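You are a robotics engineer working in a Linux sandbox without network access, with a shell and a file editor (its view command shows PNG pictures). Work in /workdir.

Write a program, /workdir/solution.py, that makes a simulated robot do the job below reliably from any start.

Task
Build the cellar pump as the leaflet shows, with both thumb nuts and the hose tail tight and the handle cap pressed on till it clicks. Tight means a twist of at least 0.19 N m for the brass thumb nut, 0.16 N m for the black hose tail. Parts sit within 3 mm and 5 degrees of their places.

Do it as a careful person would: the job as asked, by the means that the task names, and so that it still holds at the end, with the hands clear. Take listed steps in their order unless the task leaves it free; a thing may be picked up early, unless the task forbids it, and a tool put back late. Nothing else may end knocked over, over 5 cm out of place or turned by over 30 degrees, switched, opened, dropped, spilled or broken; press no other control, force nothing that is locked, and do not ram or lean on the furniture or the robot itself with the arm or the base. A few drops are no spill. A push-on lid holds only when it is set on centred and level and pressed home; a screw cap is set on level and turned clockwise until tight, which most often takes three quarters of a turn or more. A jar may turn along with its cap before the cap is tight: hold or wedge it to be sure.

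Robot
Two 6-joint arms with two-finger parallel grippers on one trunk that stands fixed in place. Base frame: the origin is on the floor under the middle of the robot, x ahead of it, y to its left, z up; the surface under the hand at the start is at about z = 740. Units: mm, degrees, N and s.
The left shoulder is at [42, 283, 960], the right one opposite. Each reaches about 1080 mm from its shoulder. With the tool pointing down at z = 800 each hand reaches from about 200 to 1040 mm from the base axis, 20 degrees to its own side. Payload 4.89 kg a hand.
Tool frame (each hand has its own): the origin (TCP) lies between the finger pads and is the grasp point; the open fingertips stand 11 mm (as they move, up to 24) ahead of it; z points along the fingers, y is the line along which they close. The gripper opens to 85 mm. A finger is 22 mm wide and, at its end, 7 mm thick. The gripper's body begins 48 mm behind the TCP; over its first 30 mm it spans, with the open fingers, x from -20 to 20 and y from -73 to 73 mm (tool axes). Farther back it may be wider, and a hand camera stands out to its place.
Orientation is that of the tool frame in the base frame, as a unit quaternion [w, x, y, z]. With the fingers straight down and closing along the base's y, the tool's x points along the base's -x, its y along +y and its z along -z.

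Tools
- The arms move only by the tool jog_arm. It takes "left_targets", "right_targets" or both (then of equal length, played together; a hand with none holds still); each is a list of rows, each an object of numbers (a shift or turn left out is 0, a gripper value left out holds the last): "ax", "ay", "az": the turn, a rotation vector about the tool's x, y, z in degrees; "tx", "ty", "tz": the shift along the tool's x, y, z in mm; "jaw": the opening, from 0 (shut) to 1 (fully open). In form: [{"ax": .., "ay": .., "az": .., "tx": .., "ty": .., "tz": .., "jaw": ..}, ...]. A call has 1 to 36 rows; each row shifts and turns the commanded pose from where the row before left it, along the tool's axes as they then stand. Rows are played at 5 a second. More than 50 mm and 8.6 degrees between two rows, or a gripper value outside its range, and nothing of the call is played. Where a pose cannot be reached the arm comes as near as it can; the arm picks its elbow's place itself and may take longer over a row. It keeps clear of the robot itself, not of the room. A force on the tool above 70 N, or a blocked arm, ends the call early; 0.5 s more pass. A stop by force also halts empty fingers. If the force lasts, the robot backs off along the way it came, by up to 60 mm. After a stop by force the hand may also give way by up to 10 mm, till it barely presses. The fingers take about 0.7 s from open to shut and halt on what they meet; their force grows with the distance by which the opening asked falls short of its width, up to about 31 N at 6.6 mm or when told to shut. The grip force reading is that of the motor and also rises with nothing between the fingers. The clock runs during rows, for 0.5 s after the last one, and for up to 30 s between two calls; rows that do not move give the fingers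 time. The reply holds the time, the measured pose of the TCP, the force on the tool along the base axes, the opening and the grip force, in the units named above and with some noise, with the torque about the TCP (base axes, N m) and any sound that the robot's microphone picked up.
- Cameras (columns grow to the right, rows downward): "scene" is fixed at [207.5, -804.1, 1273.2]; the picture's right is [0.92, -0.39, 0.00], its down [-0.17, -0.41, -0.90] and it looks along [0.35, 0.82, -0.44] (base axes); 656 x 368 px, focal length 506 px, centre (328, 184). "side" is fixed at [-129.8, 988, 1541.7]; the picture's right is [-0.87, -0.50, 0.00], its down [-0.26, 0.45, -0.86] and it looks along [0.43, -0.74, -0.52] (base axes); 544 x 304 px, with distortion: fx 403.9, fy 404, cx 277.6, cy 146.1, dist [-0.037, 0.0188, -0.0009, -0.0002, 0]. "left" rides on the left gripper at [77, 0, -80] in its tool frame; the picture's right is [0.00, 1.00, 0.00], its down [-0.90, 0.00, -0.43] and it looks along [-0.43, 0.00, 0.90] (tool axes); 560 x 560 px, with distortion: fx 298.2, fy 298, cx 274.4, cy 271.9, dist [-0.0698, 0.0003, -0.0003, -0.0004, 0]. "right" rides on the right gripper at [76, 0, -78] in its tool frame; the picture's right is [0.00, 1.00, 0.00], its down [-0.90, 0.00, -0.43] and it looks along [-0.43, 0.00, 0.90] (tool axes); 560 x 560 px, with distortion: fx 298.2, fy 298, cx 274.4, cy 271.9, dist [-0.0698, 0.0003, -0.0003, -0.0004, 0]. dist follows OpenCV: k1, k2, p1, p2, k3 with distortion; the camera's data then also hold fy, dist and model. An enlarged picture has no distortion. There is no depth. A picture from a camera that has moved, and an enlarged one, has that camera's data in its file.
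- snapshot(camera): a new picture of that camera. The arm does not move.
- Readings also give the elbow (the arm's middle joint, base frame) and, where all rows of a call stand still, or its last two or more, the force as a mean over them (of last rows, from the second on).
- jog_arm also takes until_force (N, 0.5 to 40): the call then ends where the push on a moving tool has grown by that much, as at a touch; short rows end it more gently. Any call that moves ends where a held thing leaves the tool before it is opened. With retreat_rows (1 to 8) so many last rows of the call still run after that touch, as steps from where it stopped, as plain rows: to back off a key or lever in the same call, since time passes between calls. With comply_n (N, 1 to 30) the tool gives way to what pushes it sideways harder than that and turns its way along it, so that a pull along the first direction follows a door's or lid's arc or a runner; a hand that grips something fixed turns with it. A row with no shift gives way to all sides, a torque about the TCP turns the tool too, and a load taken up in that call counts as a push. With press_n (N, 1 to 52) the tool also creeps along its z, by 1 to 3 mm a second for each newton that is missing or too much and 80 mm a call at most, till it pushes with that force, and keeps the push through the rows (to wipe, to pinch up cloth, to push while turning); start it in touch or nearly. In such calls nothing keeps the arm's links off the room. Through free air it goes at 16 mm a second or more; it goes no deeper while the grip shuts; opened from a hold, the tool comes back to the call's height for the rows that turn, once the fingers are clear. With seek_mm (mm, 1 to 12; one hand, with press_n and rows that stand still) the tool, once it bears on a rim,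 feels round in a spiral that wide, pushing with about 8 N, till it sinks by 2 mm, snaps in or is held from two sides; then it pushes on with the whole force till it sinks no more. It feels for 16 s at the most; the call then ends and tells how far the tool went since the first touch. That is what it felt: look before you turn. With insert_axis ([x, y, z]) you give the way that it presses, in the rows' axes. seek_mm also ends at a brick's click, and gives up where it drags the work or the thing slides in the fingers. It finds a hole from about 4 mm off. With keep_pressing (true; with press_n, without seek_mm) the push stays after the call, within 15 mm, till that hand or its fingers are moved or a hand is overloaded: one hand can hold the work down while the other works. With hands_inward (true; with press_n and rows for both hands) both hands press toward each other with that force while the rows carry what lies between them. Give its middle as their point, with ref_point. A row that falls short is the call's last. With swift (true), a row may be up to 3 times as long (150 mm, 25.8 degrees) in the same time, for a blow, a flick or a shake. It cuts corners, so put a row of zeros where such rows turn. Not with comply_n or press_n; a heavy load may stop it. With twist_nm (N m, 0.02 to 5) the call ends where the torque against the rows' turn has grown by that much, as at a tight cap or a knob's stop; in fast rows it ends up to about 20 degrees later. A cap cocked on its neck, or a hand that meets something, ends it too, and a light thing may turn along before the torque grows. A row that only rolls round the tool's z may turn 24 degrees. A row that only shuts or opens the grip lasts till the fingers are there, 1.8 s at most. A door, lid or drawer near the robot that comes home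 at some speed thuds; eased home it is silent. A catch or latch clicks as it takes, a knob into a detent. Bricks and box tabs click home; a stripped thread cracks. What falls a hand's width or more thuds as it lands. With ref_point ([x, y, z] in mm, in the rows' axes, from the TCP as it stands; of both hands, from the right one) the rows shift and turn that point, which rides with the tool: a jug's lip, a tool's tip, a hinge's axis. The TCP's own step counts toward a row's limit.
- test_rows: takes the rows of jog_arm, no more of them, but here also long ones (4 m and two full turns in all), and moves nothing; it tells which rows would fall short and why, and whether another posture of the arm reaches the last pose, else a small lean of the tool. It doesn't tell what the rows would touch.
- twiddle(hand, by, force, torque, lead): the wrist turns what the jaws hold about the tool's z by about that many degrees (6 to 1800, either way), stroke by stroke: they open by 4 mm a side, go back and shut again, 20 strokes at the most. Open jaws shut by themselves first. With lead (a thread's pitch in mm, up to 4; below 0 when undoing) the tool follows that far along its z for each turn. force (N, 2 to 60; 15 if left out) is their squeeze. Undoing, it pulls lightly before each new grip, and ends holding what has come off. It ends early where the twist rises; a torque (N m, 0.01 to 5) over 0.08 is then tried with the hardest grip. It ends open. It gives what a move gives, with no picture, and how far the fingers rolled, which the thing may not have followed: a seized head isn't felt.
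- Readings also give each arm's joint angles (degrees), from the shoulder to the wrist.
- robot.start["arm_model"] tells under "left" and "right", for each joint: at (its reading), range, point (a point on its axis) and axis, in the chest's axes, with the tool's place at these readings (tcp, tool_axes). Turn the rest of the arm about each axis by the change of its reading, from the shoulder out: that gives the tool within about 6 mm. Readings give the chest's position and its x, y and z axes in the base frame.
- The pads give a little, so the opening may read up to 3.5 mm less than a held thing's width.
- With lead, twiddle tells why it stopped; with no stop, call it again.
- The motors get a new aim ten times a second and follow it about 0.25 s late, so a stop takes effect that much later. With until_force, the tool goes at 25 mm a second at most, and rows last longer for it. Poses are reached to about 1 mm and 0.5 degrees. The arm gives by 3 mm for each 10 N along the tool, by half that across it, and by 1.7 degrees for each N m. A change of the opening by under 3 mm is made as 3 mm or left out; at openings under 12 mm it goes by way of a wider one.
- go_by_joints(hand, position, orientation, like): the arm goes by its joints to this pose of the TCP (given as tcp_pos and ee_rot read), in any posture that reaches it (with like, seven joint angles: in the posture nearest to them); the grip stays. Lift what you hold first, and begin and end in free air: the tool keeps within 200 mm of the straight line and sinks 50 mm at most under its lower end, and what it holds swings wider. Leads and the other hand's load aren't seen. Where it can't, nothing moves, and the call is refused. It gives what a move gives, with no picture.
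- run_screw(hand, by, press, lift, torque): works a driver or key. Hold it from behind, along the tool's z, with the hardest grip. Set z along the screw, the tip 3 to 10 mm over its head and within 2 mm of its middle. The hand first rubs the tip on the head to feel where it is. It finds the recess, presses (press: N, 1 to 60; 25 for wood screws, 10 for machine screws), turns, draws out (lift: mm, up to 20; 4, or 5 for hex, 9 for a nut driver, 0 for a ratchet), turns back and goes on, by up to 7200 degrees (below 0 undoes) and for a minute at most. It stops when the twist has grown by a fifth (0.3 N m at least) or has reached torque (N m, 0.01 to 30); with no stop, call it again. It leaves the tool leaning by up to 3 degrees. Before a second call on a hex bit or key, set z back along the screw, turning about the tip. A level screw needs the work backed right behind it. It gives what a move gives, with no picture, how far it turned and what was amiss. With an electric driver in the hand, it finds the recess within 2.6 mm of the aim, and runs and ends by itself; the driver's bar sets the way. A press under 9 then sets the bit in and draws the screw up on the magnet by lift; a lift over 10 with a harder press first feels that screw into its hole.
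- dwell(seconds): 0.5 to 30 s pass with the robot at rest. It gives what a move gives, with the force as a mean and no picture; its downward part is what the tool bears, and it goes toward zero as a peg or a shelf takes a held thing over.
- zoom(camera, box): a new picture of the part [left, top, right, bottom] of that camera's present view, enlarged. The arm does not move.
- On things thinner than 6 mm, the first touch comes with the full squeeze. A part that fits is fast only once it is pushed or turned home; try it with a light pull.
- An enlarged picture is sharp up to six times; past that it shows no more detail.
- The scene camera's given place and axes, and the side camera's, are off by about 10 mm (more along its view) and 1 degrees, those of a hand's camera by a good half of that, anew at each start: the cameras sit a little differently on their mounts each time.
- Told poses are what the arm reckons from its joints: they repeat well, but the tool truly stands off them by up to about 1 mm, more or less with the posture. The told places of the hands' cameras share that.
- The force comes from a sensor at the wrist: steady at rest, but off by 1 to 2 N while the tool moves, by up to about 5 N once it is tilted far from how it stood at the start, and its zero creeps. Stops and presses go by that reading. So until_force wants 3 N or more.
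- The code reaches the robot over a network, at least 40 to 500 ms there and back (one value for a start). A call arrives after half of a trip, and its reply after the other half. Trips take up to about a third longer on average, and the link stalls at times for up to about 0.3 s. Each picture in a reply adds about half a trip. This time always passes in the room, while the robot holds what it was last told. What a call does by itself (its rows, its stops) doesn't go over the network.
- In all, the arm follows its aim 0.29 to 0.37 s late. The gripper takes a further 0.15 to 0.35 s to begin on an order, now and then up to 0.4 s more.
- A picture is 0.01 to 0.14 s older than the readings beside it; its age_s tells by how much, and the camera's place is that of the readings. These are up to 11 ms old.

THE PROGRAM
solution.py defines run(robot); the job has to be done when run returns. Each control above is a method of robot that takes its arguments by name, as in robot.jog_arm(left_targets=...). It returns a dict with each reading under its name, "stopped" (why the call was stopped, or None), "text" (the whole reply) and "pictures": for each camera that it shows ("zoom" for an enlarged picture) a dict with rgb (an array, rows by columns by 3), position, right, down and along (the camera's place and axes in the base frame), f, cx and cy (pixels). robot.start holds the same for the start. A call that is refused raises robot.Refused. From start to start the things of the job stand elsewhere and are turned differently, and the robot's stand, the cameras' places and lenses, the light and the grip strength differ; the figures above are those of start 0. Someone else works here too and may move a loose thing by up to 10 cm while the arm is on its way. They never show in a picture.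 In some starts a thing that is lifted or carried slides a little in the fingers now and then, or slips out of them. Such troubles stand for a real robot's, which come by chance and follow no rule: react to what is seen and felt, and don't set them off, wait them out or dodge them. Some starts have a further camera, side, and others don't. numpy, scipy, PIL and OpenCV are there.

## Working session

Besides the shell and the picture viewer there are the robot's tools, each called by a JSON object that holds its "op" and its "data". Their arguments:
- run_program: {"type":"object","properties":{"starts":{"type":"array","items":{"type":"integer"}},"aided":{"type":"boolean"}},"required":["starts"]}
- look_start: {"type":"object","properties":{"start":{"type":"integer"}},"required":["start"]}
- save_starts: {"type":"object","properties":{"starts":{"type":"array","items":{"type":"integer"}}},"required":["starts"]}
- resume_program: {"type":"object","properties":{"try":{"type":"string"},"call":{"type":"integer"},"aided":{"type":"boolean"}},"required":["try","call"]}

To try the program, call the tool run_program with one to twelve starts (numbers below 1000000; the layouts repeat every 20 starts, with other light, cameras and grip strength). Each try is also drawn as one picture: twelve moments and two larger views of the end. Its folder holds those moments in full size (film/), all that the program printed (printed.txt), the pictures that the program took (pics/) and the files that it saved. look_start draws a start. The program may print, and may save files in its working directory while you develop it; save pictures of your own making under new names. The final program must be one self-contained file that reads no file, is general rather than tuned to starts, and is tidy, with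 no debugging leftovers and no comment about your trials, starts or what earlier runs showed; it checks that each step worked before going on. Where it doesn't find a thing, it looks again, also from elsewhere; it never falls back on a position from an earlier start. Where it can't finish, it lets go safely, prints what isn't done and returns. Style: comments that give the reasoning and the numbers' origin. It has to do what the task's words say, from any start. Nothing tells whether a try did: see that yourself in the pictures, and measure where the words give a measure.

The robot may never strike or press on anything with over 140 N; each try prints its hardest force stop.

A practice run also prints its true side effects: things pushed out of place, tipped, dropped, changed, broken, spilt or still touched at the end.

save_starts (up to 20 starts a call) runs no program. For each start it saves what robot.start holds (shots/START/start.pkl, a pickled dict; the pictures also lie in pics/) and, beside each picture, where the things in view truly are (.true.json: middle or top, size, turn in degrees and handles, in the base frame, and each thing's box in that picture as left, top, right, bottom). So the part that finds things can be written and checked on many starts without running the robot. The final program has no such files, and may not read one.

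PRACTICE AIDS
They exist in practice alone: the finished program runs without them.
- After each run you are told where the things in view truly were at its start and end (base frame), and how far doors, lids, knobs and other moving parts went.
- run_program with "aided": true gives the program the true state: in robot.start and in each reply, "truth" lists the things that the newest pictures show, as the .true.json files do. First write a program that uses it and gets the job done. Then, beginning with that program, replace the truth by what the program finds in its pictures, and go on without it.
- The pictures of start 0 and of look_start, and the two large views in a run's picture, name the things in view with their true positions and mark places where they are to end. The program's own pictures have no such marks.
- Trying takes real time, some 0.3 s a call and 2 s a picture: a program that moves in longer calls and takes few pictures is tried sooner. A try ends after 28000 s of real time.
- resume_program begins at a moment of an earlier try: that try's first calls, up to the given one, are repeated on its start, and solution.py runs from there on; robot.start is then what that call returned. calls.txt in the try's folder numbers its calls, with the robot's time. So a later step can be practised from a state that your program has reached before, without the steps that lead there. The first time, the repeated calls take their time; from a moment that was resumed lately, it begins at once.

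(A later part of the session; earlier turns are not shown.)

```bash
cd /workdir; cat dev/p5_bench.py; cat dev/p3_vision.py
```

```text
# ------------------------------------------------------------------ the leaflet's steps

# A model in the right place has half of its edges or more borne out, one in a wrong place a quarter.
SURE, LIKELY, FAINT = 0.5, 0.33, 0.2


class Piece:
    """One step of the leaflet: a part, where it belongs, how it is held for that, and where it is."""

    def __init__(self, part, seat, entry, tip, width, bears=0.0, guide=None, spins=range(0, 360, 15),
                 size=None, twist=None, pitch=None, wrench=None):
        self.part, self.name = part, part.name
        self.seat = shift(*seat)  # its place in the foot's frame
        self.entry = entry  # how far above that it first meets the pump
        self.bears = bears  # and how far above that it stops sliding on
        self.tip, self.width = tip, width  # the fingertips' height on it, and its width there
        self.size = size or width  # its width there when the fingers do not squeeze it
        self.guide = guide  # the piece that guides it, if that is not the foot
        self.spins = spins  # the ways round in which the fingers may take it
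        self.twist, self.pitch = twist, pitch  # if it is screwed on: N m that make it tight, mm a turn
        self.wrench = wrench or (tip, self.size)  # where the fingers take it to turn it
        self.play = bears + 5 if twist else 0.0  # how far above its seat it may be let go
        self.rest = None  # its pose while no hand has it; None while that is not known
        self.mark = 0.0  # how well the pictures bore that out when it was found
        self.hand = self.grasp = None  # the hand that has it, and its pose in that tool's frame
        self.span = None  # the fingers' opening when they had shut on it
        self.last_seen = None  # where it was let go or went missing
        self.misses = []  # where it was sought from close by in vain
        self.fitted = self.done = False  # whether it is on the pump, and its step finished

    @property
    def pose(self):
        return self.hand.tool @ self.grasp if self.hand else self.rest

    @property
    def shape(self):
        return SQUEEZED_SEAL if self.part is SEAL and self.hand and self.hand.gap < 50 else self.part

    def points(self):
        return place(self.pose, self.shape.skin)

    def opened(self, width):
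        """The opening with which the fingers come round it for a grip this wide: 8 mm to spare on each side."""
        return round(min(85, width + self.size - self.width + 16))

    def release(self):
        self.last_seen = place(self.pose, self.part.middle)
        self.rest, self.hand = self.pose, None

    def lose(self):
        self.release()
        self.rest, self.fitted = None, False


def leaflet():
    """Steps 2 to 11; the foot of step 1 stands ready. Each seat is the top of what carries it.
    The first nut comes up twice: it is tightened after the second."""
    strainer = Piece(STRAINER, (0, 0, 10), 25, 5, 58)
    casing = Piece(CASING, (0, 0, 30), 48, 5, 72, spins=(48, 132, 228, 312))
    shaft = Piece(SHAFT, (0, 0, 14), 20, 46, 6)
    impeller = Piece(IMPELLER, (0, 0, 34), 46, 24, 19.8, guide=shaft)
    seal = Piece(SEAL, (0, 0, 49), 31, -0.5, SEAL_SQUEEZE, 5.0, casing, size=59)
    motor = Piece(MOTOR, (0, 0, 57), 23, 54, 55.8)
    nuts = [Piece(NUT, (x, 0, 63), 15, 5, 25.6, 5.9, twist=0.19, pitch=1.0) for x in (-STUD, STUD)]
    poppet = Piece(POPPET, (0, -OUTLET, 62), 12, 17.5, 9.8, guide=casing)
    tail = Piece(TAIL, (0, -OUTLET, 60), 31, 36, 20.5, 7.5, casing, twist=0.16, pitch=2.5, wrench=(9, 39))
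    cap = Piece(CAP, (0, 0, 137), 9, 18, 8, 1.0, motor, spins=(0, 180))
    return [strainer, casing, shaft, impeller, seal, motor, *nuts, nuts[0], poppet, tail, cap]


# ------------------------------------------------------------------ moving about the bench


class Bench:
    """Knows where everything is, and moves the hands clear of it."""

    def __init__(self, robot):
        self.robot = robot
        self.hands = [Hand(robot, 'right'), Hand(robot, 'left')]
        self.steps = leaflet()
        self.pieces = list(dict.fromkeys(self.steps))
        self.foot = None

    def other(self, hand):
        return self.hands[hand is self.hands[0]]

    def held(self, hand):
        return next((piece for piece in self.pieces if piece.hand is hand), None)

    def clicked(self):
        return any(hand.clicked for hand in self.hands)

    def standing(self, skip=()):
        """The pieces that have been found and are in no hand."""
        return [piece for piece in self.pieces
                if piece.rest is not None and not piece.hand and piece not in skip]

    def loose(self):
        return [piece for piece in self.pieces if not piece.fitted and not piece.hand]

    def ceiling(self):
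        """The height that is clear of the loose parts, wherever someone may have moved them."""
        return self.foot[2, 3] + 14 + max([SHAFT_BLOCK.high] + [piece.part.height for piece in self.loose()])

    def room(self, points, skip=(), most=30.0):
        """The least distance from these points to anything on the bench."""
        local = place(inv(self.foot), points)
        least = min(most, distance(BENCH, local).min())
        low = local[:, 2] < 30 + most
        if low.any():
            least = min(least, distance(FIXTURES, local[low]).min())
        for part, T in [(FOOT, self.foot)] + [(piece.part, piece.rest) for piece in self.standing(skip)]:
            near = norm(points - place(T, part.middle), axis=1) < part.radius + least
            if near.any():
                least = min(least, distance(part.solids, place(inv(T), points[near])).min())
        return float(least)

    def way(self, hand, goal, gap=None):
        """The stops of the lowest way to the goal that crosses the bench above the ceiling and
        keeps 18 mm from everything, or as much as its ends do. None if there is none."""
        piece, start = self.held(hand), hand.tool
        points = gripper_skin(round(hand.gap))
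        if piece:
            points = np.vstack([points, place(piece.grasp, piece.shape.skin)])
        elif gap:
            points = np.vstack([points[::2], gripper_skin(round(gap))[::2]])
        ends = [(T[:3, 3], self.room(place(T, points))) for T in (start, goal)]
        ceiling = self.ceiling() - 3

        def free(T):
            at, swept = T[:3, 3], place(T, points)
            if swept[:, 2].min() < ceiling and min(norm((at - end)[:2]) for end, _ in ends) > 15:
                return False
            return self.room(swept, most=19) >= min(18, *(room - 2 + 0.5 * norm((at - end)[:2]) for end, room in ends))

        low, top = sorted((start[2, 3], goal[2, 3]))
        for height in (low, *np.arange(low + 20, top, 30), *(top + np.arange(0, 240, 30))):
            stops = [hand.eased(shift(z=height - T[2, 3]) @ T) for T in (start, goal) if height > T[2, 3] + 1] + [goal]
            at, joints = start, hand.joints
            for stop in stops:
                line = hand.line(at, joints, stop)
                if line is None:
                    break
                a, b, joints = line
                count = 1 + int(norm((b - a)[:3]) / 15 + norm((b - a)[3:]) / 10)
                if not all(free(tool_at(*a + (b - a) * u)) for u in np.arange(1, count + 1) / count):
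                    break
                at = stop
            else:
                return stops
        return None

    def move(self, hand, goal, gap=None):
        """Takes a hand to a pose, by way of its parking place if need be, opening it to `gap`."""
        stops = self.way(hand, goal, gap)
        if stops is None and self.way(hand, self.parking(hand)):
            self.move(hand, self.parking(hand))
            stops = self.way(hand, goal, gap)
        if stops is None:
            raise Trouble(f'there is no free way for the {hand.side} hand')
        hand.go(*stops, speed=0.6 if self.held(hand) else 1.0, gap=gap)

    def parking(self, hand):
        return tool_at(500, 0.5 * self.foot[1, 3] + hand.sign * 500, self.foot[2, 3] + 280)

    def park(self, hand):
        if norm(hand.tool - self.parking(hand)) > 10:
            self.move(hand, self.parking(hand))

    def travel(self, hand, goal, gap=None):
        """Takes one hand to a pose, with the other out of its way."""
        self.park(self.other(hand))
        self.move(hand, goal, gap)

    # ---- measuring

    def screens(self, skip=()):
        """Everything but the foot that may hide a thing, as (solids, pose)."""
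        return ([(piece.shape.solids, piece.pose) for piece in self.pieces
                 if piece.pose is not None and piece not in skip]
                + [(fingers(round(hand.gap)), hand.tool) for hand in self.hands]
                + [(FIXTURES[1:], self.foot)])

    def others(self, piece):
        """The foot, the shaft's block and all other pieces that stand on the bench, as solids."""
        return ([Placed(FOOT.solids + [SHAFT_BLOCK] * (piece.part is not SHAFT), self.foot)]
                + [Placed(other.part.solids, other.rest) for other in self.standing([piece])])

    def measure(self, piece, at, views, reach, trust):
        """Fits a piece near a pose. Gives how well the best view bears it out, and its pose."""
        screens = self.screens([piece]) + [(FOOT.solids, self.foot)]
        shape, axes = (piece.shape, piece.hand.tool[:3, :3]) if trust is PINCHED else (piece.part, np.eye(3))
        T, support = fit(shape.solids, at, views, reach, trust, screens, axes)
        log('    measure', piece.name, (inv(self.foot) @ T)[:3, 3], rotvec(inv(self.foot) @ swing(UP, T[:3, 2]) @ self.foot)[:2], wrap(heading(T[:3, 0]) - heading(self.foot[:3, 0])), np.array(support))
        return max(support), piece.part.alike(T, at)

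    def measure_held(self, piece, views, offset=np.eye(4)):
        """Finds how the piece sits in the fingers now: it may have slid or swung between the pads.
        `offset` takes this arm's poses to those of the views."""
        tool = offset @ piece.hand.tool
        before = tool @ piece.grasp
        support, T = self.measure(piece, before, views, 2.0, PINCHED)
        if support < SURE or piece.part.apart(T, before)[0] > 2:
            pads = place(tool, UP * (tip_depth(piece.hand.gap) - 10))
            slides = [shift(z=-down) @ about(pads, turn(*tool[:3, 1] * tilt))
                      for down in (-4, 0, 4, 8, 13) for tilt in (0, -8, 8, -18, 18)]
            better, other = best_of(self.measure(piece, slide @ before, views, 2.5, PINCHED) for slide in slides)
            if better > support + 0.1:
                support, T = self.measure(piece, other, views, 1.5, PINCHED)
        log('  held', piece.name, support, (inv(before) @ T)[:3, 3], rotvec(inv(before) @ T))
        if support < LIKELY:
            raise Trouble(f'the {piece.name} is not seen in the fingers')
        piece.grasp = inv(tool) @ T

    def seated(self, piece, T, higher=0.0):
        """Whether a pose is on the seat, or up to so many mm over it. The task allows 3 mm and
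        5 degrees; half a mm and a degree of that are kept for the error of the pictures."""
        seat = self.foot @ piece.seat
        off, turned = piece.part.apart(T, shift(z=np.clip(T[2, 3] - seat[2, 3], 0, higher)) @ seat)
        return off < 2.5 and turned < 4

    def sits(self, piece, views, least):
        """The pose of a piece if the views show it on its seat, or on its thread, and bear that
        out well enough; else None. It is also sought higher up, where it may have stuck."""
        seat = piece.part.alike(self.foot @ piece.seat, piece.pose)
        fits = [self.measure(piece, shift(z=higher) @ seat, views, 2.0, GUIDED)
                for higher in np.arange(0, max(8, piece.play + 1), 3.5)]
        # Long straight edges fit at any height, so a pose off the seat has to fit clearly better.
        _, support, T = best_of((support + 0.1 * self.seated(piece, T, piece.play), support, T) for support, T in fits)
        log('  sits', piece.name, support, (inv(seat) @ T)[:3, 3], rotvec(inv(seat) @ T))
        return T if support > least and self.seated(piece, T, piece.play) else None

    def calibrate(self, hand):
        """Finds how the camera truly sits on the hand, from the foot seen in six postures."""
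        seen, middle = [], UP * 25
        for away, lean_x, lean_y, yaw in ((330, 0, 0, 0), (260, 0, -28, 0), (260, -28 * hand.sign, 0, 0),
                                          (230, 0, 0, -75), (230, 0, 0, 75), (230, 0, 0, 0)):
            goal = hand.camera_over(place(self.foot, middle), away, lean_x, lean_y, yaw)
            if hand.reach(goal) is None:
                continue
            self.travel(hand, goal)
            view = hand.look(place(self.foot, FOOT.skin), 20)
            own = [(fingers(round(hand.gap)), hand.tool)]
            _, T = Sketch(view, hand).slide(FOOT, self.foot, 20)
            T, _ = fit(FOOT.solids, T, [view], 5.0, (8.0, 2.0), own)
            T, (support,) = fit(FOOT.solids, T, [view], 1.5, (8.0, 2.0), own)
            log('calibrate', hand.side, T[:3, 3], rotvec(T), support)
            if support > LIKELY:
                seen.append((view.told, inv(view.camera) @ T))
        if len(seen) < 4:
            raise Trouble('the foot was not seen well enough')

        def unpack(x):
            return shift(*x[:3]) @ turn(*x[3:6]), shift(*x[6:9]) @ self.foot @ turn(*x[9:])

        def misfit(x, felt):
            # The arm's own errors are about 0.3 mm and 0.1 degrees, the mount's 5 mm and 0.5.
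            correction, foot = unpack(x)
            poses = [told @ correction @ relative for told, relative in seen]
            return np.concatenate([np.r_[(place(T, middle) - place(foot, middle)) / 0.3,
                                         rotvec(T @ inv(foot)) / 0.1] for T in poses]
                                  + [x[:3] / 5, x[3:6] / 0.5, (foot[2, 3] - np.array(felt)) / 0.05])

        def solve(*felt):
            best = least_squares(misfit, np.zeros(12), loss='soft_l1', f_scale=2.0, args=(felt,))
            hand.correction, foot = unpack(best.x)
            self.foot = shift(*foot[:3, 3]) @ turn(z=heading(foot[:3, 0]))
            log('  correction', best.x[:6], 'foot', foot[:3, 3], rotvec(foot), 'cost', best.cost)

        # The pictures leave the height open by 2 mm; a light touch on the foot's bush settles it.
        solve()
        touch = tool_at(*place(self.foot, UP * ON_BUSH), yaw=heading(self.foot[:3, 0]))
        self.move(hand, shift(z=70) @ touch)
        hand.jaws(0, shift(z=10) @ touch)
        if not hand.feel(4, (shift(z=-7) @ touch, 0.8)):
            raise Trouble('the foot was not felt where it was seen')
        log('  touch', hand.tool[:3, 3], hand.force)
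        solve(hand.tool[2, 3] - ON_BUSH)
        hand.go(shift(z=90) @ touch)

    def pump(self, skip=()):
        """The pump as built so far, in the foot's frame."""
        return FOOT.solids + [Placed(piece.part.solids, inv(self.foot) @ piece.rest)
< truncated lines 284-326 >
...ge(2):
            T = self.sits(piece, self.survey(hands, piece)[0], least)
            if T is not None:
                piece.rest, piece.fitted = T, True
                return True
            if len(hands) < 2:
                hands = self.watch(hands[0], place(piece.rest, piece.part.few))
        return False
# ------------------------------------------------------------------ pictures and model fitting


def gradients(rgb, blur):
    """The products xx, xy and yy of a picture's slopes. The root lifts the faint edges within black parts."""
    smooth = cv2.GaussianBlur(np.sqrt(rgb.astype(np.float32) + 20) * 20, (0, 0), blur)
    gx = cv2.Sobel(smooth, cv2.CV_32F, 1, 0, scale=0.125)
    gy = cv2.Sobel(smooth, cv2.CV_32F, 0, 1, scale=0.125)
    return np.dstack([(gx * gx).mean(2), (gx * gy).mean(2), (gy * gy).mean(2)])


class View:
    """One undistorted picture with its camera's pose (x right, y down, z along the view)."""

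    def __init__(self, picture, correction=np.eye(4)):
        self.told = np.eye(4)
        axes = np.column_stack([picture['right'], picture['down'], picture['along']])
        self.told[:3, :3] = Rotation.from_matrix(axes).as_matrix()
        self.told[:3, 3] = picture['position']
        self.camera = self.told @ correction
        # Pixel i covers i to i + 1 in the camera's data; arrays index its middle.
        self.f, self.centre = picture['f'], np.array([picture['cx'], picture['cy']]) - 0.5
        self.rgb = np.ascontiguousarray(picture['rgb'])
        self.size = np.array(self.rgb.shape[1::-1])
        self.tensor = gradients(self.rgb, 1.0)
        self.grain = float(np.sqrt(np.median(self.tensor[..., 0] + self.tensor[..., 2])))

    @property
    def eye(self):
        return self.camera[:3, 3]

    def pixels(self, points):
        p = place(inv(self.camera), points)
        return self.centre + self.f * p[..., :2] / np.maximum(p[..., 2:], 1e-3)

    def scale(self, point):
        """Pixels to the millimetre at this point."""
        return self.f / place(inv(self.camera), point)[2]

    def shows(self, points, border=3):
        uv = self.pixels(points)
        return ((uv > border) & (uv < self.size - 1 - border)).all(-1)

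    def on_plane(self, pixel, z):
        ray = self.camera[:3, :3] @ np.r_[(np.asarray(pixel) - self.centre) / self.f, 1.0]
        return self.eye + ray * (z - self.eye[2]) / ray[2]

    def seen_edges(self, solids, T, step, screens=()):
        """The model's edge points and directions, in its own frame, that this picture can show."""
        eye = place(inv(T), self.eye)
        points, tangents = edges(solids, eye, step)
        keep = self.shows(place(T, points))
        for others, at in [(solids, T), *screens]:
            local = inv(at) @ T
            keep[keep] = ~hidden(others, place(local, points[keep]), place(local, eye))
        return points[keep], tangents[keep]

    def normals(self, points, tangents):
        along = unit(self.pixels(points + 0.1 * tangents) - self.pixels(points))
        return np.c_[-along[:, 1], along[:, 0]]

    def strength(self, uv, normals):
        """How much more the picture changes across an edge than along it, at these pixels."""
        uv = uv.astype(np.float32)
        xx, xy, yy = np.moveaxis(cv2.remap(self.tensor, uv[..., 0], uv[..., 1], cv2.INTER_LINEAR), -1, 0)
        nx, ny = normals[:, :1], normals[:, 1:]
        across = np.maximum(xx * nx * nx + 2 * xy * nx * ny + yy * ny * ny, 0)
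        return np.sqrt(across) - 2 * np.sqrt(np.maximum(xx + yy - across, 0))

    def match(self, points, tangents, sigma):
        """For each model point the offset (px) to the picture's edges within about sigma (px),
        how sure that is (0 to 1), and the change of the offset with the point's place."""
        uv, normals = self.pixels(points), self.normals(points, tangents)
        offsets = np.arange(-np.ceil(3 * sigma + 1), np.ceil(3 * sigma + 1) + 1)
        s = self.strength(uv[:, None] + normals[:, None] * offsets[:, None], normals)
        left, middle, right = s[:, :-2], s[:, 1:-1], s[:, 2:]
        peak = (middle > left) & (middle >= right) & (middle > 0)
        where = offsets[1:-1] + 0.5 * (left - right) / np.minimum(left - 2 * middle + right, -1e-6)
        where = np.where(peak, where, 0)
        clear = middle ** 2 / (middle ** 2 + (2.5 * self.grain + 0.4) ** 2)
        weight = peak * clear * np.exp(-0.5 * (where / sigma) ** 2)
        p = place(inv(self.camera), points)
        slope = np.c_[normals, -(normals * p[:, :2]).sum(1) / p[:, 2]] * (self.f / p[:, 2:])
        return ((weight * where).sum(1) / (weight.sum(1) + 1e-9), weight.max(1),
                slope @ self.camera[:3, :3].T)


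# One picture tells little of a thing's distance and lean, and clutter draws a fit astray. So each
# is held to what the thing can do, in mm along three axes and degrees about them:
LEVEL = ((8, 8, 0.2), (0.1, 0.1, 8))  # slide and turn on what it stands on,
RESTING = ((3, 3, 1), 4)  # also lean a little,
FREE = (2, 3)  # be a little off in any way,
GUIDED = ((0.5, 0.5, 3), (1.5, 1.5, 3))  # stay high on the pump,
PINCHED = ((0.5, 0.4, 2), (0.5, 2, 1))  # slide and swing between the pads (tool axes).


def fit(solids, T, views, reach, trust, screens=(), axes=np.eye(3)):
    """Moves a model from pose T till its edges lie on those in the views.

    Edges are first sought about `reach` mm round the model's, then ever closer. `trust` tells
    how far (mm, degrees; one number or one for each of the axes) the true pose may be from T, and
    holds what the views leave open.
    Gives the pose and the share of the model's edges that each view bears out."""
    start = T
    root = np.kron(np.eye(2), axes) / np.concatenate([np.broadcast_to(each, 3) for each in trust])
    stiffness = root @ root.T
    sigmas = np.geomspace(reach, 0.2, int(2.5 * np.log(reach / 0.2)) + 2)
    for stage, sigma in enumerate(sigmas):
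        if stage % 3 == 0:
            steps = [max(0.6, 3.5 / view.scale(T[:3, 3])) for view in views]
            seen = [view.seen_edges(solids, T, step, screens) for view, step in zip(views, steps)]
            if sum(len(points) for points, _ in seen) < 12:
                return T, [0.0] * len(views)
            middle = np.vstack([points for points, _ in seen]).mean(0)
        for _ in range(3):
            pivot = place(T, middle)
            normal = stiffness.copy()
            pull = stiffness @ np.r_[place(start, middle) - pivot, rotvec(start @ inv(T))]
            support = []
            for view, step, (points, tangents) in zip(views, steps, seen):
                if len(points) < 6:
                    support.append(0.0)
                    continue
                points, scale = place(T, points), view.scale(pivot)
                offset, sure, slope = view.match(points, tangents @ T[:3, :3].T, max(sigma * scale, 0.9))
                rows = np.c_[slope, np.radians(np.cross(points - pivot, slope))]
                # Each 5 mm of edge counts as one measurement, good to 0.1 mm plus 0.3 px.
                weight = sure * step / 5 / ((0.1 + 0.3 * sigma) * scale + 0.3) ** 2
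                normal += rows.T @ (rows * weight[:, None])
                pull += rows.T @ (weight * offset)
                support.append(float(sure.mean()))
            move = np.linalg.solve(normal, pull)
            T = shift(*move[:3]) @ about(pivot, turn(*move[3:])) @ T
    return T, support


# Hue (degrees), saturation, and brightness against the picture's upper quartile, each from and to. They
# are wide, for any light; the wood has hues of 28 to 43 and a saturation of 0.4 at most.
COLOURS = {'yellow': (40, 70, 0.5, 1, 0.3, 9), 'brass': (28, 100, 0.22, 1, 0.2, 9),
           'red': (335, 375, 0.3, 1, 0.1, 9), 'green': (95, 170, 0.25, 1, 0.2, 9),
           'blue': (205, 240, 0.45, 1, 0.3, 9), 'black': (0, 360, 0, 0.5, 0, 0.65),
           'steel': (0, 360, 0, 0.33, 0.4, 9), 'white': (0, 360, 0, 0.25, 0.8, 9)}


@lru_cache(maxsize=None)
def outline(part, azimuth, elevation):
    """A part's visible edge points and their directions, as seen from afar."""
    eye = part.middle + place(turn(z=azimuth) @ turn(y=-elevation), [450, 0, 0])
    points, tangents = edges(part.solids, eye, max(2.0, part.radius / 8))
    seen = ~hidden(part.solids, points, eye)
    return points[seen], tangents[seen]


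class Sketch:
    """A view at about a pixel to the millimetre, as maps of colours and of edges in eight
    directions, over which the outline of a part can be slid. The hand's own fingers are left out."""

    def __init__(self, view, hand):
        self.view, self.shrink = view, min(1.0, 1.1 / view.scale(view.on_plane(view.size / 2, TABLE)))
        rgb = cv2.resize(view.rgb, None, fx=self.shrink, fy=self.shrink, interpolation=cv2.INTER_AREA)
        self.size = np.array(rgb.shape[1::-1])
        self.open = 1 - self.cover([place(hand.tool, solid.skin(100)) for solid in fingers(round(hand.gap))[1:]])
        self.smooth = cv2.blur(rgb, (2, 2)).astype(np.float32) / 255
        self.hsv = cv2.cvtColor(self.smooth, cv2.COLOR_RGB2HSV)
        self.hsv[..., 2] /= np.percentile(self.hsv[..., 2], 75)
        xx, xy, yy = np.moveaxis(gradients(rgb, 0.8), -1, 0)
        floor = 2 * np.sqrt(np.median(xx + yy)) + 2.5
        maps = []
        for a in np.arange(8) * np.pi / 8:
            across = np.maximum(xx * np.cos(a) ** 2 + xy * np.sin(2 * a) + yy * np.sin(a) ** 2, 0)
            edge = np.maximum(np.sqrt(across) - 1.2 * np.sqrt(np.maximum(xx + yy - across, 0)), 0) ** 2
            maps.append(cv2.GaussianBlur(cv2.dilate(edge / (edge + floor ** 2), np.ones((3, 3))), (0, 0), 1.0))
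        # Clutter, which has edges every way, counts for less.
        self.maps = (np.array(maps) - 0.5 * np.mean(maps, axis=0)) * self.open
        self.masks = {}

    def pixels(self, points):
        return (self.view.pixels(points) + 0.5) * self.shrink - 0.5

    def cover(self, clouds):
        """A map that is 1 within the outline of each cloud of points."""
        inside = np.zeros(self.size[::-1], np.uint8)
        for points in clouds:
            cv2.fillConvexPoly(inside, cv2.convexHull(np.clip(self.pixels(points), -5000, 5000).astype(np.int32)), 1)
        return inside

    def news(self, before, clouds):
        """A copy that keeps only what has changed since an earlier sketch from the same place, and
        what lies at these clouds of points. The two may be 2 px apart, and differ in exposure."""
        old, near = cv2.resize(before.smooth, tuple(self.size)), np.ones((5, 5))
        old *= np.median(self.smooth / (old + 0.01), axis=(0, 1))
        changed = np.maximum(self.smooth - cv2.dilate(old, near), cv2.erode(old, near) - self.smooth).max(2) > 0.06
        keep = cv2.dilate(cv2.medianBlur(changed.astype(np.uint8), 3) | self.cover(clouds), near, iterations=3)
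        fresh = copy(self)
        fresh.open, fresh.maps, fresh.masks = self.open * keep, self.maps * keep, {}
        return fresh

    def spread(self, points, steps):
        """Rows and columns of these points when they are shifted by each of the steps, both ways."""
        u, v = np.round(self.pixels(points)).astype(int).T
        return (np.clip(v[:, None, None] + steps[:, None], 0, self.size[1] - 1),
                np.clip(u[:, None, None] + steps, 0, self.size[0] - 1))

    def mask(self, colour):
        if colour not in self.masks:
            hue0, hue1, sat0, sat1, value0, value1 = COLOURS[colour]
            hue, sat, value = np.moveaxis(self.hsv, -1, 0)
            self.masks[colour] = self.open * (((hue - hue0) % 360 <= hue1 - hue0) & (sat >= sat0) & (sat <= sat1)
                                              & (value >= value0) & (value <= value1)).astype(np.float32)
        return self.masks[colour]

    def area(self, colour, point, reach):
        """How many square mm of this colour show within `reach` of a point."""
        scale = self.view.scale(point) * self.shrink
        (u0, v0), (u1, v1) = (np.maximum(self.pixels(point) + way * reach * scale, 0).astype(int) for way in (-1, 1))
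        return self.mask(colour)[v0:v1, u0:u1].sum() / scale ** 2

    def coloured(self, part, T, steps=np.array([0])):
        """From 0.2 to 1, how well the picture has a part's colour where it would be."""
        share = self.mask(part.colour)[self.spread(place(T, part.few), steps)].mean(0)
        return np.minimum(1, 0.2 + share / part.share)

    def slide(self, part, T, reach):
        """Slides a part from pose T by up to `reach` mm, on the level, to where its outline and its
        colour suit the picture best. Gives a mark for that (up to about 0.6) and the pose."""
        sight = place(inv(T), self.view.eye) - part.middle
        azimuth, elevation = heading(sight), 10 * round(9 - angle(sight, UP) / 10)
        if part.period:
            points, tangents = outline(part, 20 * round(azimuth % part.period / 20), elevation)
            facing = T @ turn(z=azimuth - azimuth % part.period)
        else:
            points, tangents = outline(part, 0, elevation)
            facing = T @ turn(z=azimuth)
        points, middle = place(facing, points), place(T, part.middle)
        normals = self.view.normals(points, tangents @ facing[:3, :3].T)
        directions = np.round(np.arctan2(normals[:, 1], normals[:, 0]) * 8 / np.pi).astype(int) % 8
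        scale = self.view.scale(middle) * self.shrink
        steps = np.arange(-round(reach * scale), round(reach * scale) + 1, 2 if reach > 8 else 1)
        marks = (self.maps[(directions[:, None, None], *self.spread(points, steps))].mean(0)
                 * self.coloured(part, T, steps))
        row, column = np.unravel_index(marks.argmax(), marks.shape)
        moved = self.view.on_plane(self.view.pixels(middle) + steps[[column, row]] / self.shrink, middle[2])
        T = shift(*moved - middle) @ T
        return marks.max() * self.view.shows(place(T, part.few), 0).mean() ** 2, T


def search(part, sketches, spots, poses, free=lambda T: True):
    """The four likeliest poses of a part within 20 mm of these spots, the best first. poses(spot)
    tells how it may lie there, and free(T) whether there is room for it. The second pass takes up
    the best places anew, as the ground there may be higher or lower than at the spots."""
    for reach, distinct in ((20, (25, 360)), (7, (15, 25))):
        found, best = [], []
        for spot in spots:
            showing = [sketch for sketch in sketches if sketch.view.shows(spot, 0)
                       and sketch.area(part.colour, spot, 20 + part.radius / 2) > part.share * part.area / 4]
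            if showing:
                found += [sketch.slide(part, T, reach) for T in poses(spot) for sketch in showing]
        for _, T in best_first(found)[:400]:
            if len(best) < 4 and all((np.array(part.apart(T, other)) > distinct).any() for other in best) and free(T):
                best.append(T)
        spots = [place(T, part.middle) for T in best]
    return best
```

```bash
cd /workdir; sed -n 280,333p dev/p5_bench.py; cat dev/p4_hand.py
```

```text
    def pump(self, skip=()):
        """The pump as built so far, in the foot's frame."""
        return FOOT.solids + [Placed(piece.part.solids, inv(self.foot) @ piece.rest)
                              for piece in self.standing(skip) if piece.fitted]

    def watch(self, hand, points):
        """Brings the other hand to where its camera sees these points from the side, as near to
        square to this hand's view as the pump and the fingers allow. Gives the hands that see."""
        helper, middle = self.other(hand), points.mean(0)
        own, bones = heading(hand.eye() - middle), hand.bones(hand.joints)
        solids = [Placed(self.pump(), self.foot), Placed(fingers(round(hand.gap)), hand.tool)]
        choices = []
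        for side in helper.sign * np.arange(50, 151, 20):
            lean = 30 * unit(np.cross(UP, turn(z=side)[:3, 0]))
            goal = helper.camera_over(middle, 330, *lean[:2], side - 180, 30)
            joints = helper.reach(goal)
            if joints is not None and norm(helper.bones(joints)[:, None] - bones, axis=2).min() > 150:
                shown = 1 - hidden(solids, points, helper.eye(goal)).mean()
                choices.append((shown * (0.3 + abs(np.sin(np.radians(side - own)))), goal))
        for _, goal in best_first(choices):
            stops = self.way(helper, goal, 85)
            if stops:
                helper.go(*stops, gap=85)
                return [hand, helper]
        return [hand]

    def survey(self, hands, piece):
        """Pictures of the pump and of a piece at it. An arm's reckoning is off by up to a millimetre,
        so each camera is then shifted till it has the pump where it is known to stand. Gives the
        views and the shift of the first."""
        corners = place(self.foot, [(x, y, z) for x in (-80, 80) for y in (-45, 45) for z in (0, 40)])
        screens = self.screens([other for other in self.pieces if other.fitted and other is not piece])
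        views, shifts = [], []
        for hand in hands:
            view = hand.look(np.vstack([piece.points(), corners]), 3)
            # The nest lets the foot turn by two degrees.
            T, (support,) = fit(self.pump([piece]), self.foot, [view], 2.5, (1.5, (0.05, 0.05, 1.5)), screens)
            log('    survey', hand.side, (inv(self.foot) @ T)[:3, 3], rotvec(inv(self.foot) @ T), support)
            shifts.append(self.foot @ inv(T) if support > LIKELY else np.eye(4))
            view.camera = shifts[-1] @ view.camera
            views.append(view)
        return views, shifts[0]

    def check(self, piece, hands, least):
        """Whether a piece that no hand holds is seen on its seat; if in doubt, it looks from the side too."""
        for _ in range(2):
            T = self.sits(piece, self.survey(hands, piece)[0], least)
            if T is not None:
                piece.rest, piece.fitted = T, True
                return True
            if len(hands) < 2:
                hands = self.watch(hands[0], place(piece.rest, piece.part.few))
        return False
# ------------------------------------------------------------------ one arm with its gripper and camera

DOWN = turn(y=180)  # fingers straight down, the camera on the side of the robot
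ROW_KEYS = ('tx', 'ty', 'tz', 'ax', 'ay', 'az')
STILL = {'tx': 0.0}
GIVE = np.array([0.15, 0.15, 0.3])  # mm that the tool gives for each newton, along its axes
# Joint limits that keep clear of the stretched and the folded elbow, of the wrist's flip and of
# the hand meeting its own forearm.
SOFT_LIMITS = np.array([(-160, 160), (-85, 105), (-1, 1), (10, 155), (0, 200), (20, 160), (-168, 168)])


class Trouble(Exception):
    """Something did not go as planned; the step is taken up again from a new look."""


def opening(gap):
    return {'jaw': float(np.clip(gap / 85, 0, 1))}


def posture(T):
    """A tool pose as place, lean from straight down (two numbers) and turn about its own axis."""
    lean = swing(-UP, T[:3, 2])
    return np.r_[T[:3, 3], rotvec(lean)[:2], heading((inv(lean) @ T @ DOWN)[:3, 0])]


def tool_at(x, y, z, lean_x=0.0, lean_y=0.0, yaw=0.0):
    return shift(x, y, z) @ turn(lean_x, lean_y) @ turn(z=yaw) @ DOWN


class Hand:
    def __init__(self, robot, side):
        self.robot, self.side = robot, side
        self.sign = 1 if side == 'left' else -1
        self.read(robot.start)
        model = robot.start['arm_model'][side]
        self.zero, self.pivots, self.axes = (np.array(model[k], float) for k in ('at', 'point', 'axis'))
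        self.pivots += robot.start['chest position']
        self.zero_tool = self.aim = self.tool
        ranges = np.array(model['range'], float)
        self.limits = np.maximum(SOFT_LIMITS[:, 0], ranges[:, 0]), np.minimum(SOFT_LIMITS[:, 1], ranges[:, 1])
        self.lens = robot.start['pictures'][side]
        self.mount = inv(self.tool) @ View(self.lens).told
        self.correction = np.eye(4)  # from the camera's told pose to its true one
        self.clicked = False  # whether a click was heard while this hand moved

    def read(self, reply):
        w, *xyz = reply[f'{self.side}_ee_rot']
        self.tool = shift(*reply[f'{self.side}_tcp_pos'])
        self.tool[:3, :3] = Rotation.from_quat([*xyz, w]).as_matrix()
        self.joints = np.array(reply[f'{self.side}_joint angles'], float)
        self.force = np.array(reply[f'{self.side}_ft_force'], float)
        self.torque = np.array(reply[f'{self.side}_ft_torque'], float)
        self.gap = float(reply[f'{self.side}_finger_gap'])
        self.squeeze = float(reply[f'{self.side}_gripper_force'])
        return reply

    # ---- kinematics

    def chain(self, joints):
        """The tool's pose, and a point on each joint's axis and its direction."""
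        T, pivots, axes = np.eye(4), [], []
        for pivot, axis, change in zip(self.pivots, self.axes, joints - self.zero):
            pivots.append(place(T, pivot))
            axes.append(T[:3, :3] @ axis)
            step = turn(*axis * change)
            step[:3, 3] = pivot - step[:3, :3] @ pivot
            T = T @ step
        return T @ self.zero_tool, np.array(pivots), np.array(axes)

    def bones(self, joints):
        """Points along the middle of the forearm, the wrist and the gripper."""
        T, pivots, _ = self.chain(joints)
        corners = [*pivots[3:], T[:3, 3]]
        return np.vstack([np.linspace(a, b, 8) for a, b in zip(corners, corners[1:])])

    def solve(self, goal, joints):
        """The joint angles for a pose near to that of the given ones; None if there are none."""
        for _ in range(12):
            T, pivots, axes = self.chain(joints)
            spin = cv2.Rodrigues(goal[:3, :3] @ T[:3, :3].T)[0].ravel()
            error = np.r_[goal[:3, 3] - T[:3, 3], 200 * spin]
            if norm(error) < 2:
                return joints
            J = np.c_[np.cross(axes, T[:3, 3] - pivots), 200 * axes].T
            change = np.degrees(J.T @ np.linalg.solve(J @ J.T + 25 * np.eye(6), error))
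            joints = joints + change * min(1.0, 25 / np.abs(change).max())
        return None

    def line(self, start, joints, goal):
        """A straight way from start to goal, as (first posture, last posture, last joints), turning
        whichever way round the wrist allows; None if the arm cannot follow it."""
        a, b = posture(start), posture(goal)
        short = wrap(b[5] - a[5])
        slack = np.minimum(self.limits[0], joints - 1), np.maximum(self.limits[1], joints + 1)
        for yaw in (short, short - np.copysign(360, short)):
            b[5], q = a[5] + yaw, joints
            count = 1 + int(max(norm((b - a)[:3]) / 90, norm((b - a)[3:5]) / 15, abs(yaw) / 45))
            for u in np.arange(1, count + 1) / count:
                q = self.solve(tool_at(*a + (b - a) * u), q)
                if q is None or (q < slack[0]).any() or (q > slack[1]).any():
                    break
            else:
                return a, b.copy(), q
        return None

    def reach(self, goal):
        """The joint angles at a pose, coming from where the arm stood at first; None if out of reach."""
        way = self.line(self.zero_tool, self.zero, goal)
        return None if way is None else way[2]

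    def eased(self, goal):
        """The pose, or if that is too far out, the same with the tool leaning back as little as will do."""
        axis = unit(np.cross(goal[:3, 3] - self.pivots[0], UP))
        poses = (about(goal[:3, 3], turn(*axis * lean)) @ goal for lean in (0, 8, 16, 24))
        return next((T for T in poses if self.reach(T) is not None), goal)

    # ---- moving

    def jog(self, rows, **options):
        reply = self.robot.jog_arm(**{f'{self.side}_targets': rows}, **options)
        self.follow(rows, reply)
        return reply

    def follow(self, rows, reply):
        """Keeps track of the commanded pose, on which the next rows build. The arm comes to rest
        up to 0.5 mm off it, so one reading tells it only roughly."""
        self.read(reply)
        self.clicked |= any(sound in str(reply.get('heard')) for sound in ('snap', 'click'))
        start = self.aim
        for row in rows:
            step = [row.get(key, 0.0) for key in ROW_KEYS]
            self.aim = self.aim @ shift(*step[:3]) @ turn(*step[3:])
        relaxed = self.tool @ shift(*-GIVE * (self.force @ self.tool[:3, :3]) * (norm(self.force) > 3))
        off = inv(self.aim) @ relaxed
        lost = reply['stopped'] or norm(off[:3, 3]) > 2 or norm(rotvec(off)) > 1
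        far = norm(self.aim[:3, 3] - start[:3, 3]) > 100
        self.aim = relaxed if lost else (self.aim @ shift(*off[:3, 3] * (0.8 if far else 0.3))
                                         @ turn(*rotvec(off) * 0.3))

    def rows_through(self, poses, start=None):
        steps = [inv(a) @ b for a, b in zip([self.aim if start is None else start, *poses], poses)]
        return [dict(zip(ROW_KEYS, map(float, np.r_[step[:3, 3], rotvec(step)]))) for step in steps]

    def glide(self, stops, speed=1.0):
        """A pose for each row of a way through free air: straight from stop to stop, easing in and
        out, at up to 80 mm and 18 degrees a row."""
        poses, at, joints = [], self.aim, self.joints
        for stop in stops:
            way = self.line(at, joints, stop)
            if way is None:
                raise Trouble(f'the {self.side} arm cannot reach a pose')
            a, b, joints = way
            length = max(norm((b - a)[:3]) / 80, (norm((b - a)[3:5]) + abs(b[5] - a[5])) / 18) / speed
            pace, at = np.array([0.25]), stop
            while pace.sum() < length:
                row = np.arange(len(pace) + 1)
                pace = np.minimum(1, 0.25 + 0.35 * np.minimum(row, row[::-1]))
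            poses += [tool_at(*a + (b - a) * u) for u in np.cumsum(pace) / pace.sum()]
        return poses

    def go(self, *stops, speed=1.0, gap=None):
        """Moves through the stops; the fingers take this opening on the way."""
        play({self: self.glide(stops, speed)}, gap)

    def settle(self, goal, within=0.6):
        """Goes to the goal, and again till the readings have it close enough across the tool."""
        for _ in range(4):
            if norm((inv(goal) @ self.tool)[:3, 3] * [1, 1, 0.4]) < within and norm(rotvec(inv(goal) @ self.tool)) < 0.5:
                break
            self.go(goal)

    def feel(self, force, *legs):
        """Moves along legs, each a goal and the mm to a row, till the push has grown by `force`.
        Tells whether it has. A stop takes 0.35 s, in which 1.5 mm a row add 9 N."""
        poses, start = [], self.aim
        for goal, step in legs:
            rest = inv(start) @ goal
            count = 1 + int(max(norm(rest[:3, 3]) / step, norm(rotvec(rest)) / 4))
            poses += [start @ shift(*rest[:3, 3] * u) @ turn(*rotvec(rest) * u)
                      for u in np.arange(1, count + 1) / count]
            start = goal
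        return any(self.jog(self.rows_through(poses[first:first + 35]) + [STILL], until_force=force)['stopped']
                   for first in range(0, len(poses), 35))

    def jaws(self, gap, *stops):
        """Opens or shuts the fingers, and when they are there goes through the stops."""
        self.jog([opening(gap), *self.rows_through(self.glide(stops, 0.4)), STILL])

    def holds(self, width):
        """Whether there is a thing this wide between the fingers; even the soft seal takes 1 N."""
        return abs(self.gap - width) < 3.8 and self.squeeze > 0.45

    # ---- looking

    def camera_over(self, point, away, lean_x=0.0, lean_y=0.0, yaw=0.0, inward=0.0):
        """The tool pose from which the camera sees the point `away` mm off: straight along the
        tool, or by `inward` degrees toward the fingers."""
        sight = place(turn(y=-inward), UP * away)
        return tool_at(*point, lean_x, lean_y, yaw) @ shift(*-self.mount[:3, 3] - sight)

    def eye(self, tool=None):
        return ((self.tool if tool is None else tool) @ self.mount @ self.correction)[:3, 3]

    def look(self, points, border=8.0):
        """An enlarged picture of the room round these points."""
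        p = place(inv(self.tool @ self.mount @ self.correction), np.atleast_2d(points))
        depth = np.maximum(p[:, 2:], 20)
        xy = np.clip(p[:, :2] / depth, -1.2, 1.2)
        bent = xy * (1 + self.lens['dist'][0] * (xy * xy).sum(1, keepdims=True))
        uv = [self.lens['cx'], self.lens['cy']] + self.lens['f'] * bent
        side = min(self.lens['rgb'].shape[:2])
        # Past six times an enlarged picture shows no more.
        half = np.clip(np.ptp(uv, axis=0).max() / 2 + border * self.lens['f'] / depth.mean(),
                       side / 11, side / 2)
        middle = np.clip((uv.min(0) + uv.max(0)) / 2, half, side - half)
        return self.picture([int(round(c)) for c in (*middle - half, *middle + half)])

    def picture(self, frame):
        return View(self.robot.zoom(camera=self.side, box=frame)['pictures']['zoom'], self.correction)


def play(ways, gap=None):
    """Plays the poses of one hand or of both together, 35 rows to a call."""
    longest = max(map(len, ways.values()))
    for first in range(0, longest, 35):
        count = min(35, longest - first) + 1
        rows = {hand: (hand.rows_through(poses[first:first + 35]) + [STILL] * count)[:count]
                for hand, poses in ways.items()}
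        for hand in ways if gap else ():
            rows[hand][count // 3] = {**rows[hand][count // 3], **opening(gap)}
        robot = next(iter(ways)).robot
        reply = robot.jog_arm(swift=True, **{f'{hand.side}_targets': rows[hand] for hand in ways})
        for hand in ways:
            hand.follow(rows[hand], reply)
        if reply['stopped']:
            raise Trouble(f"an arm was stopped: {reply['stopped']}")
```

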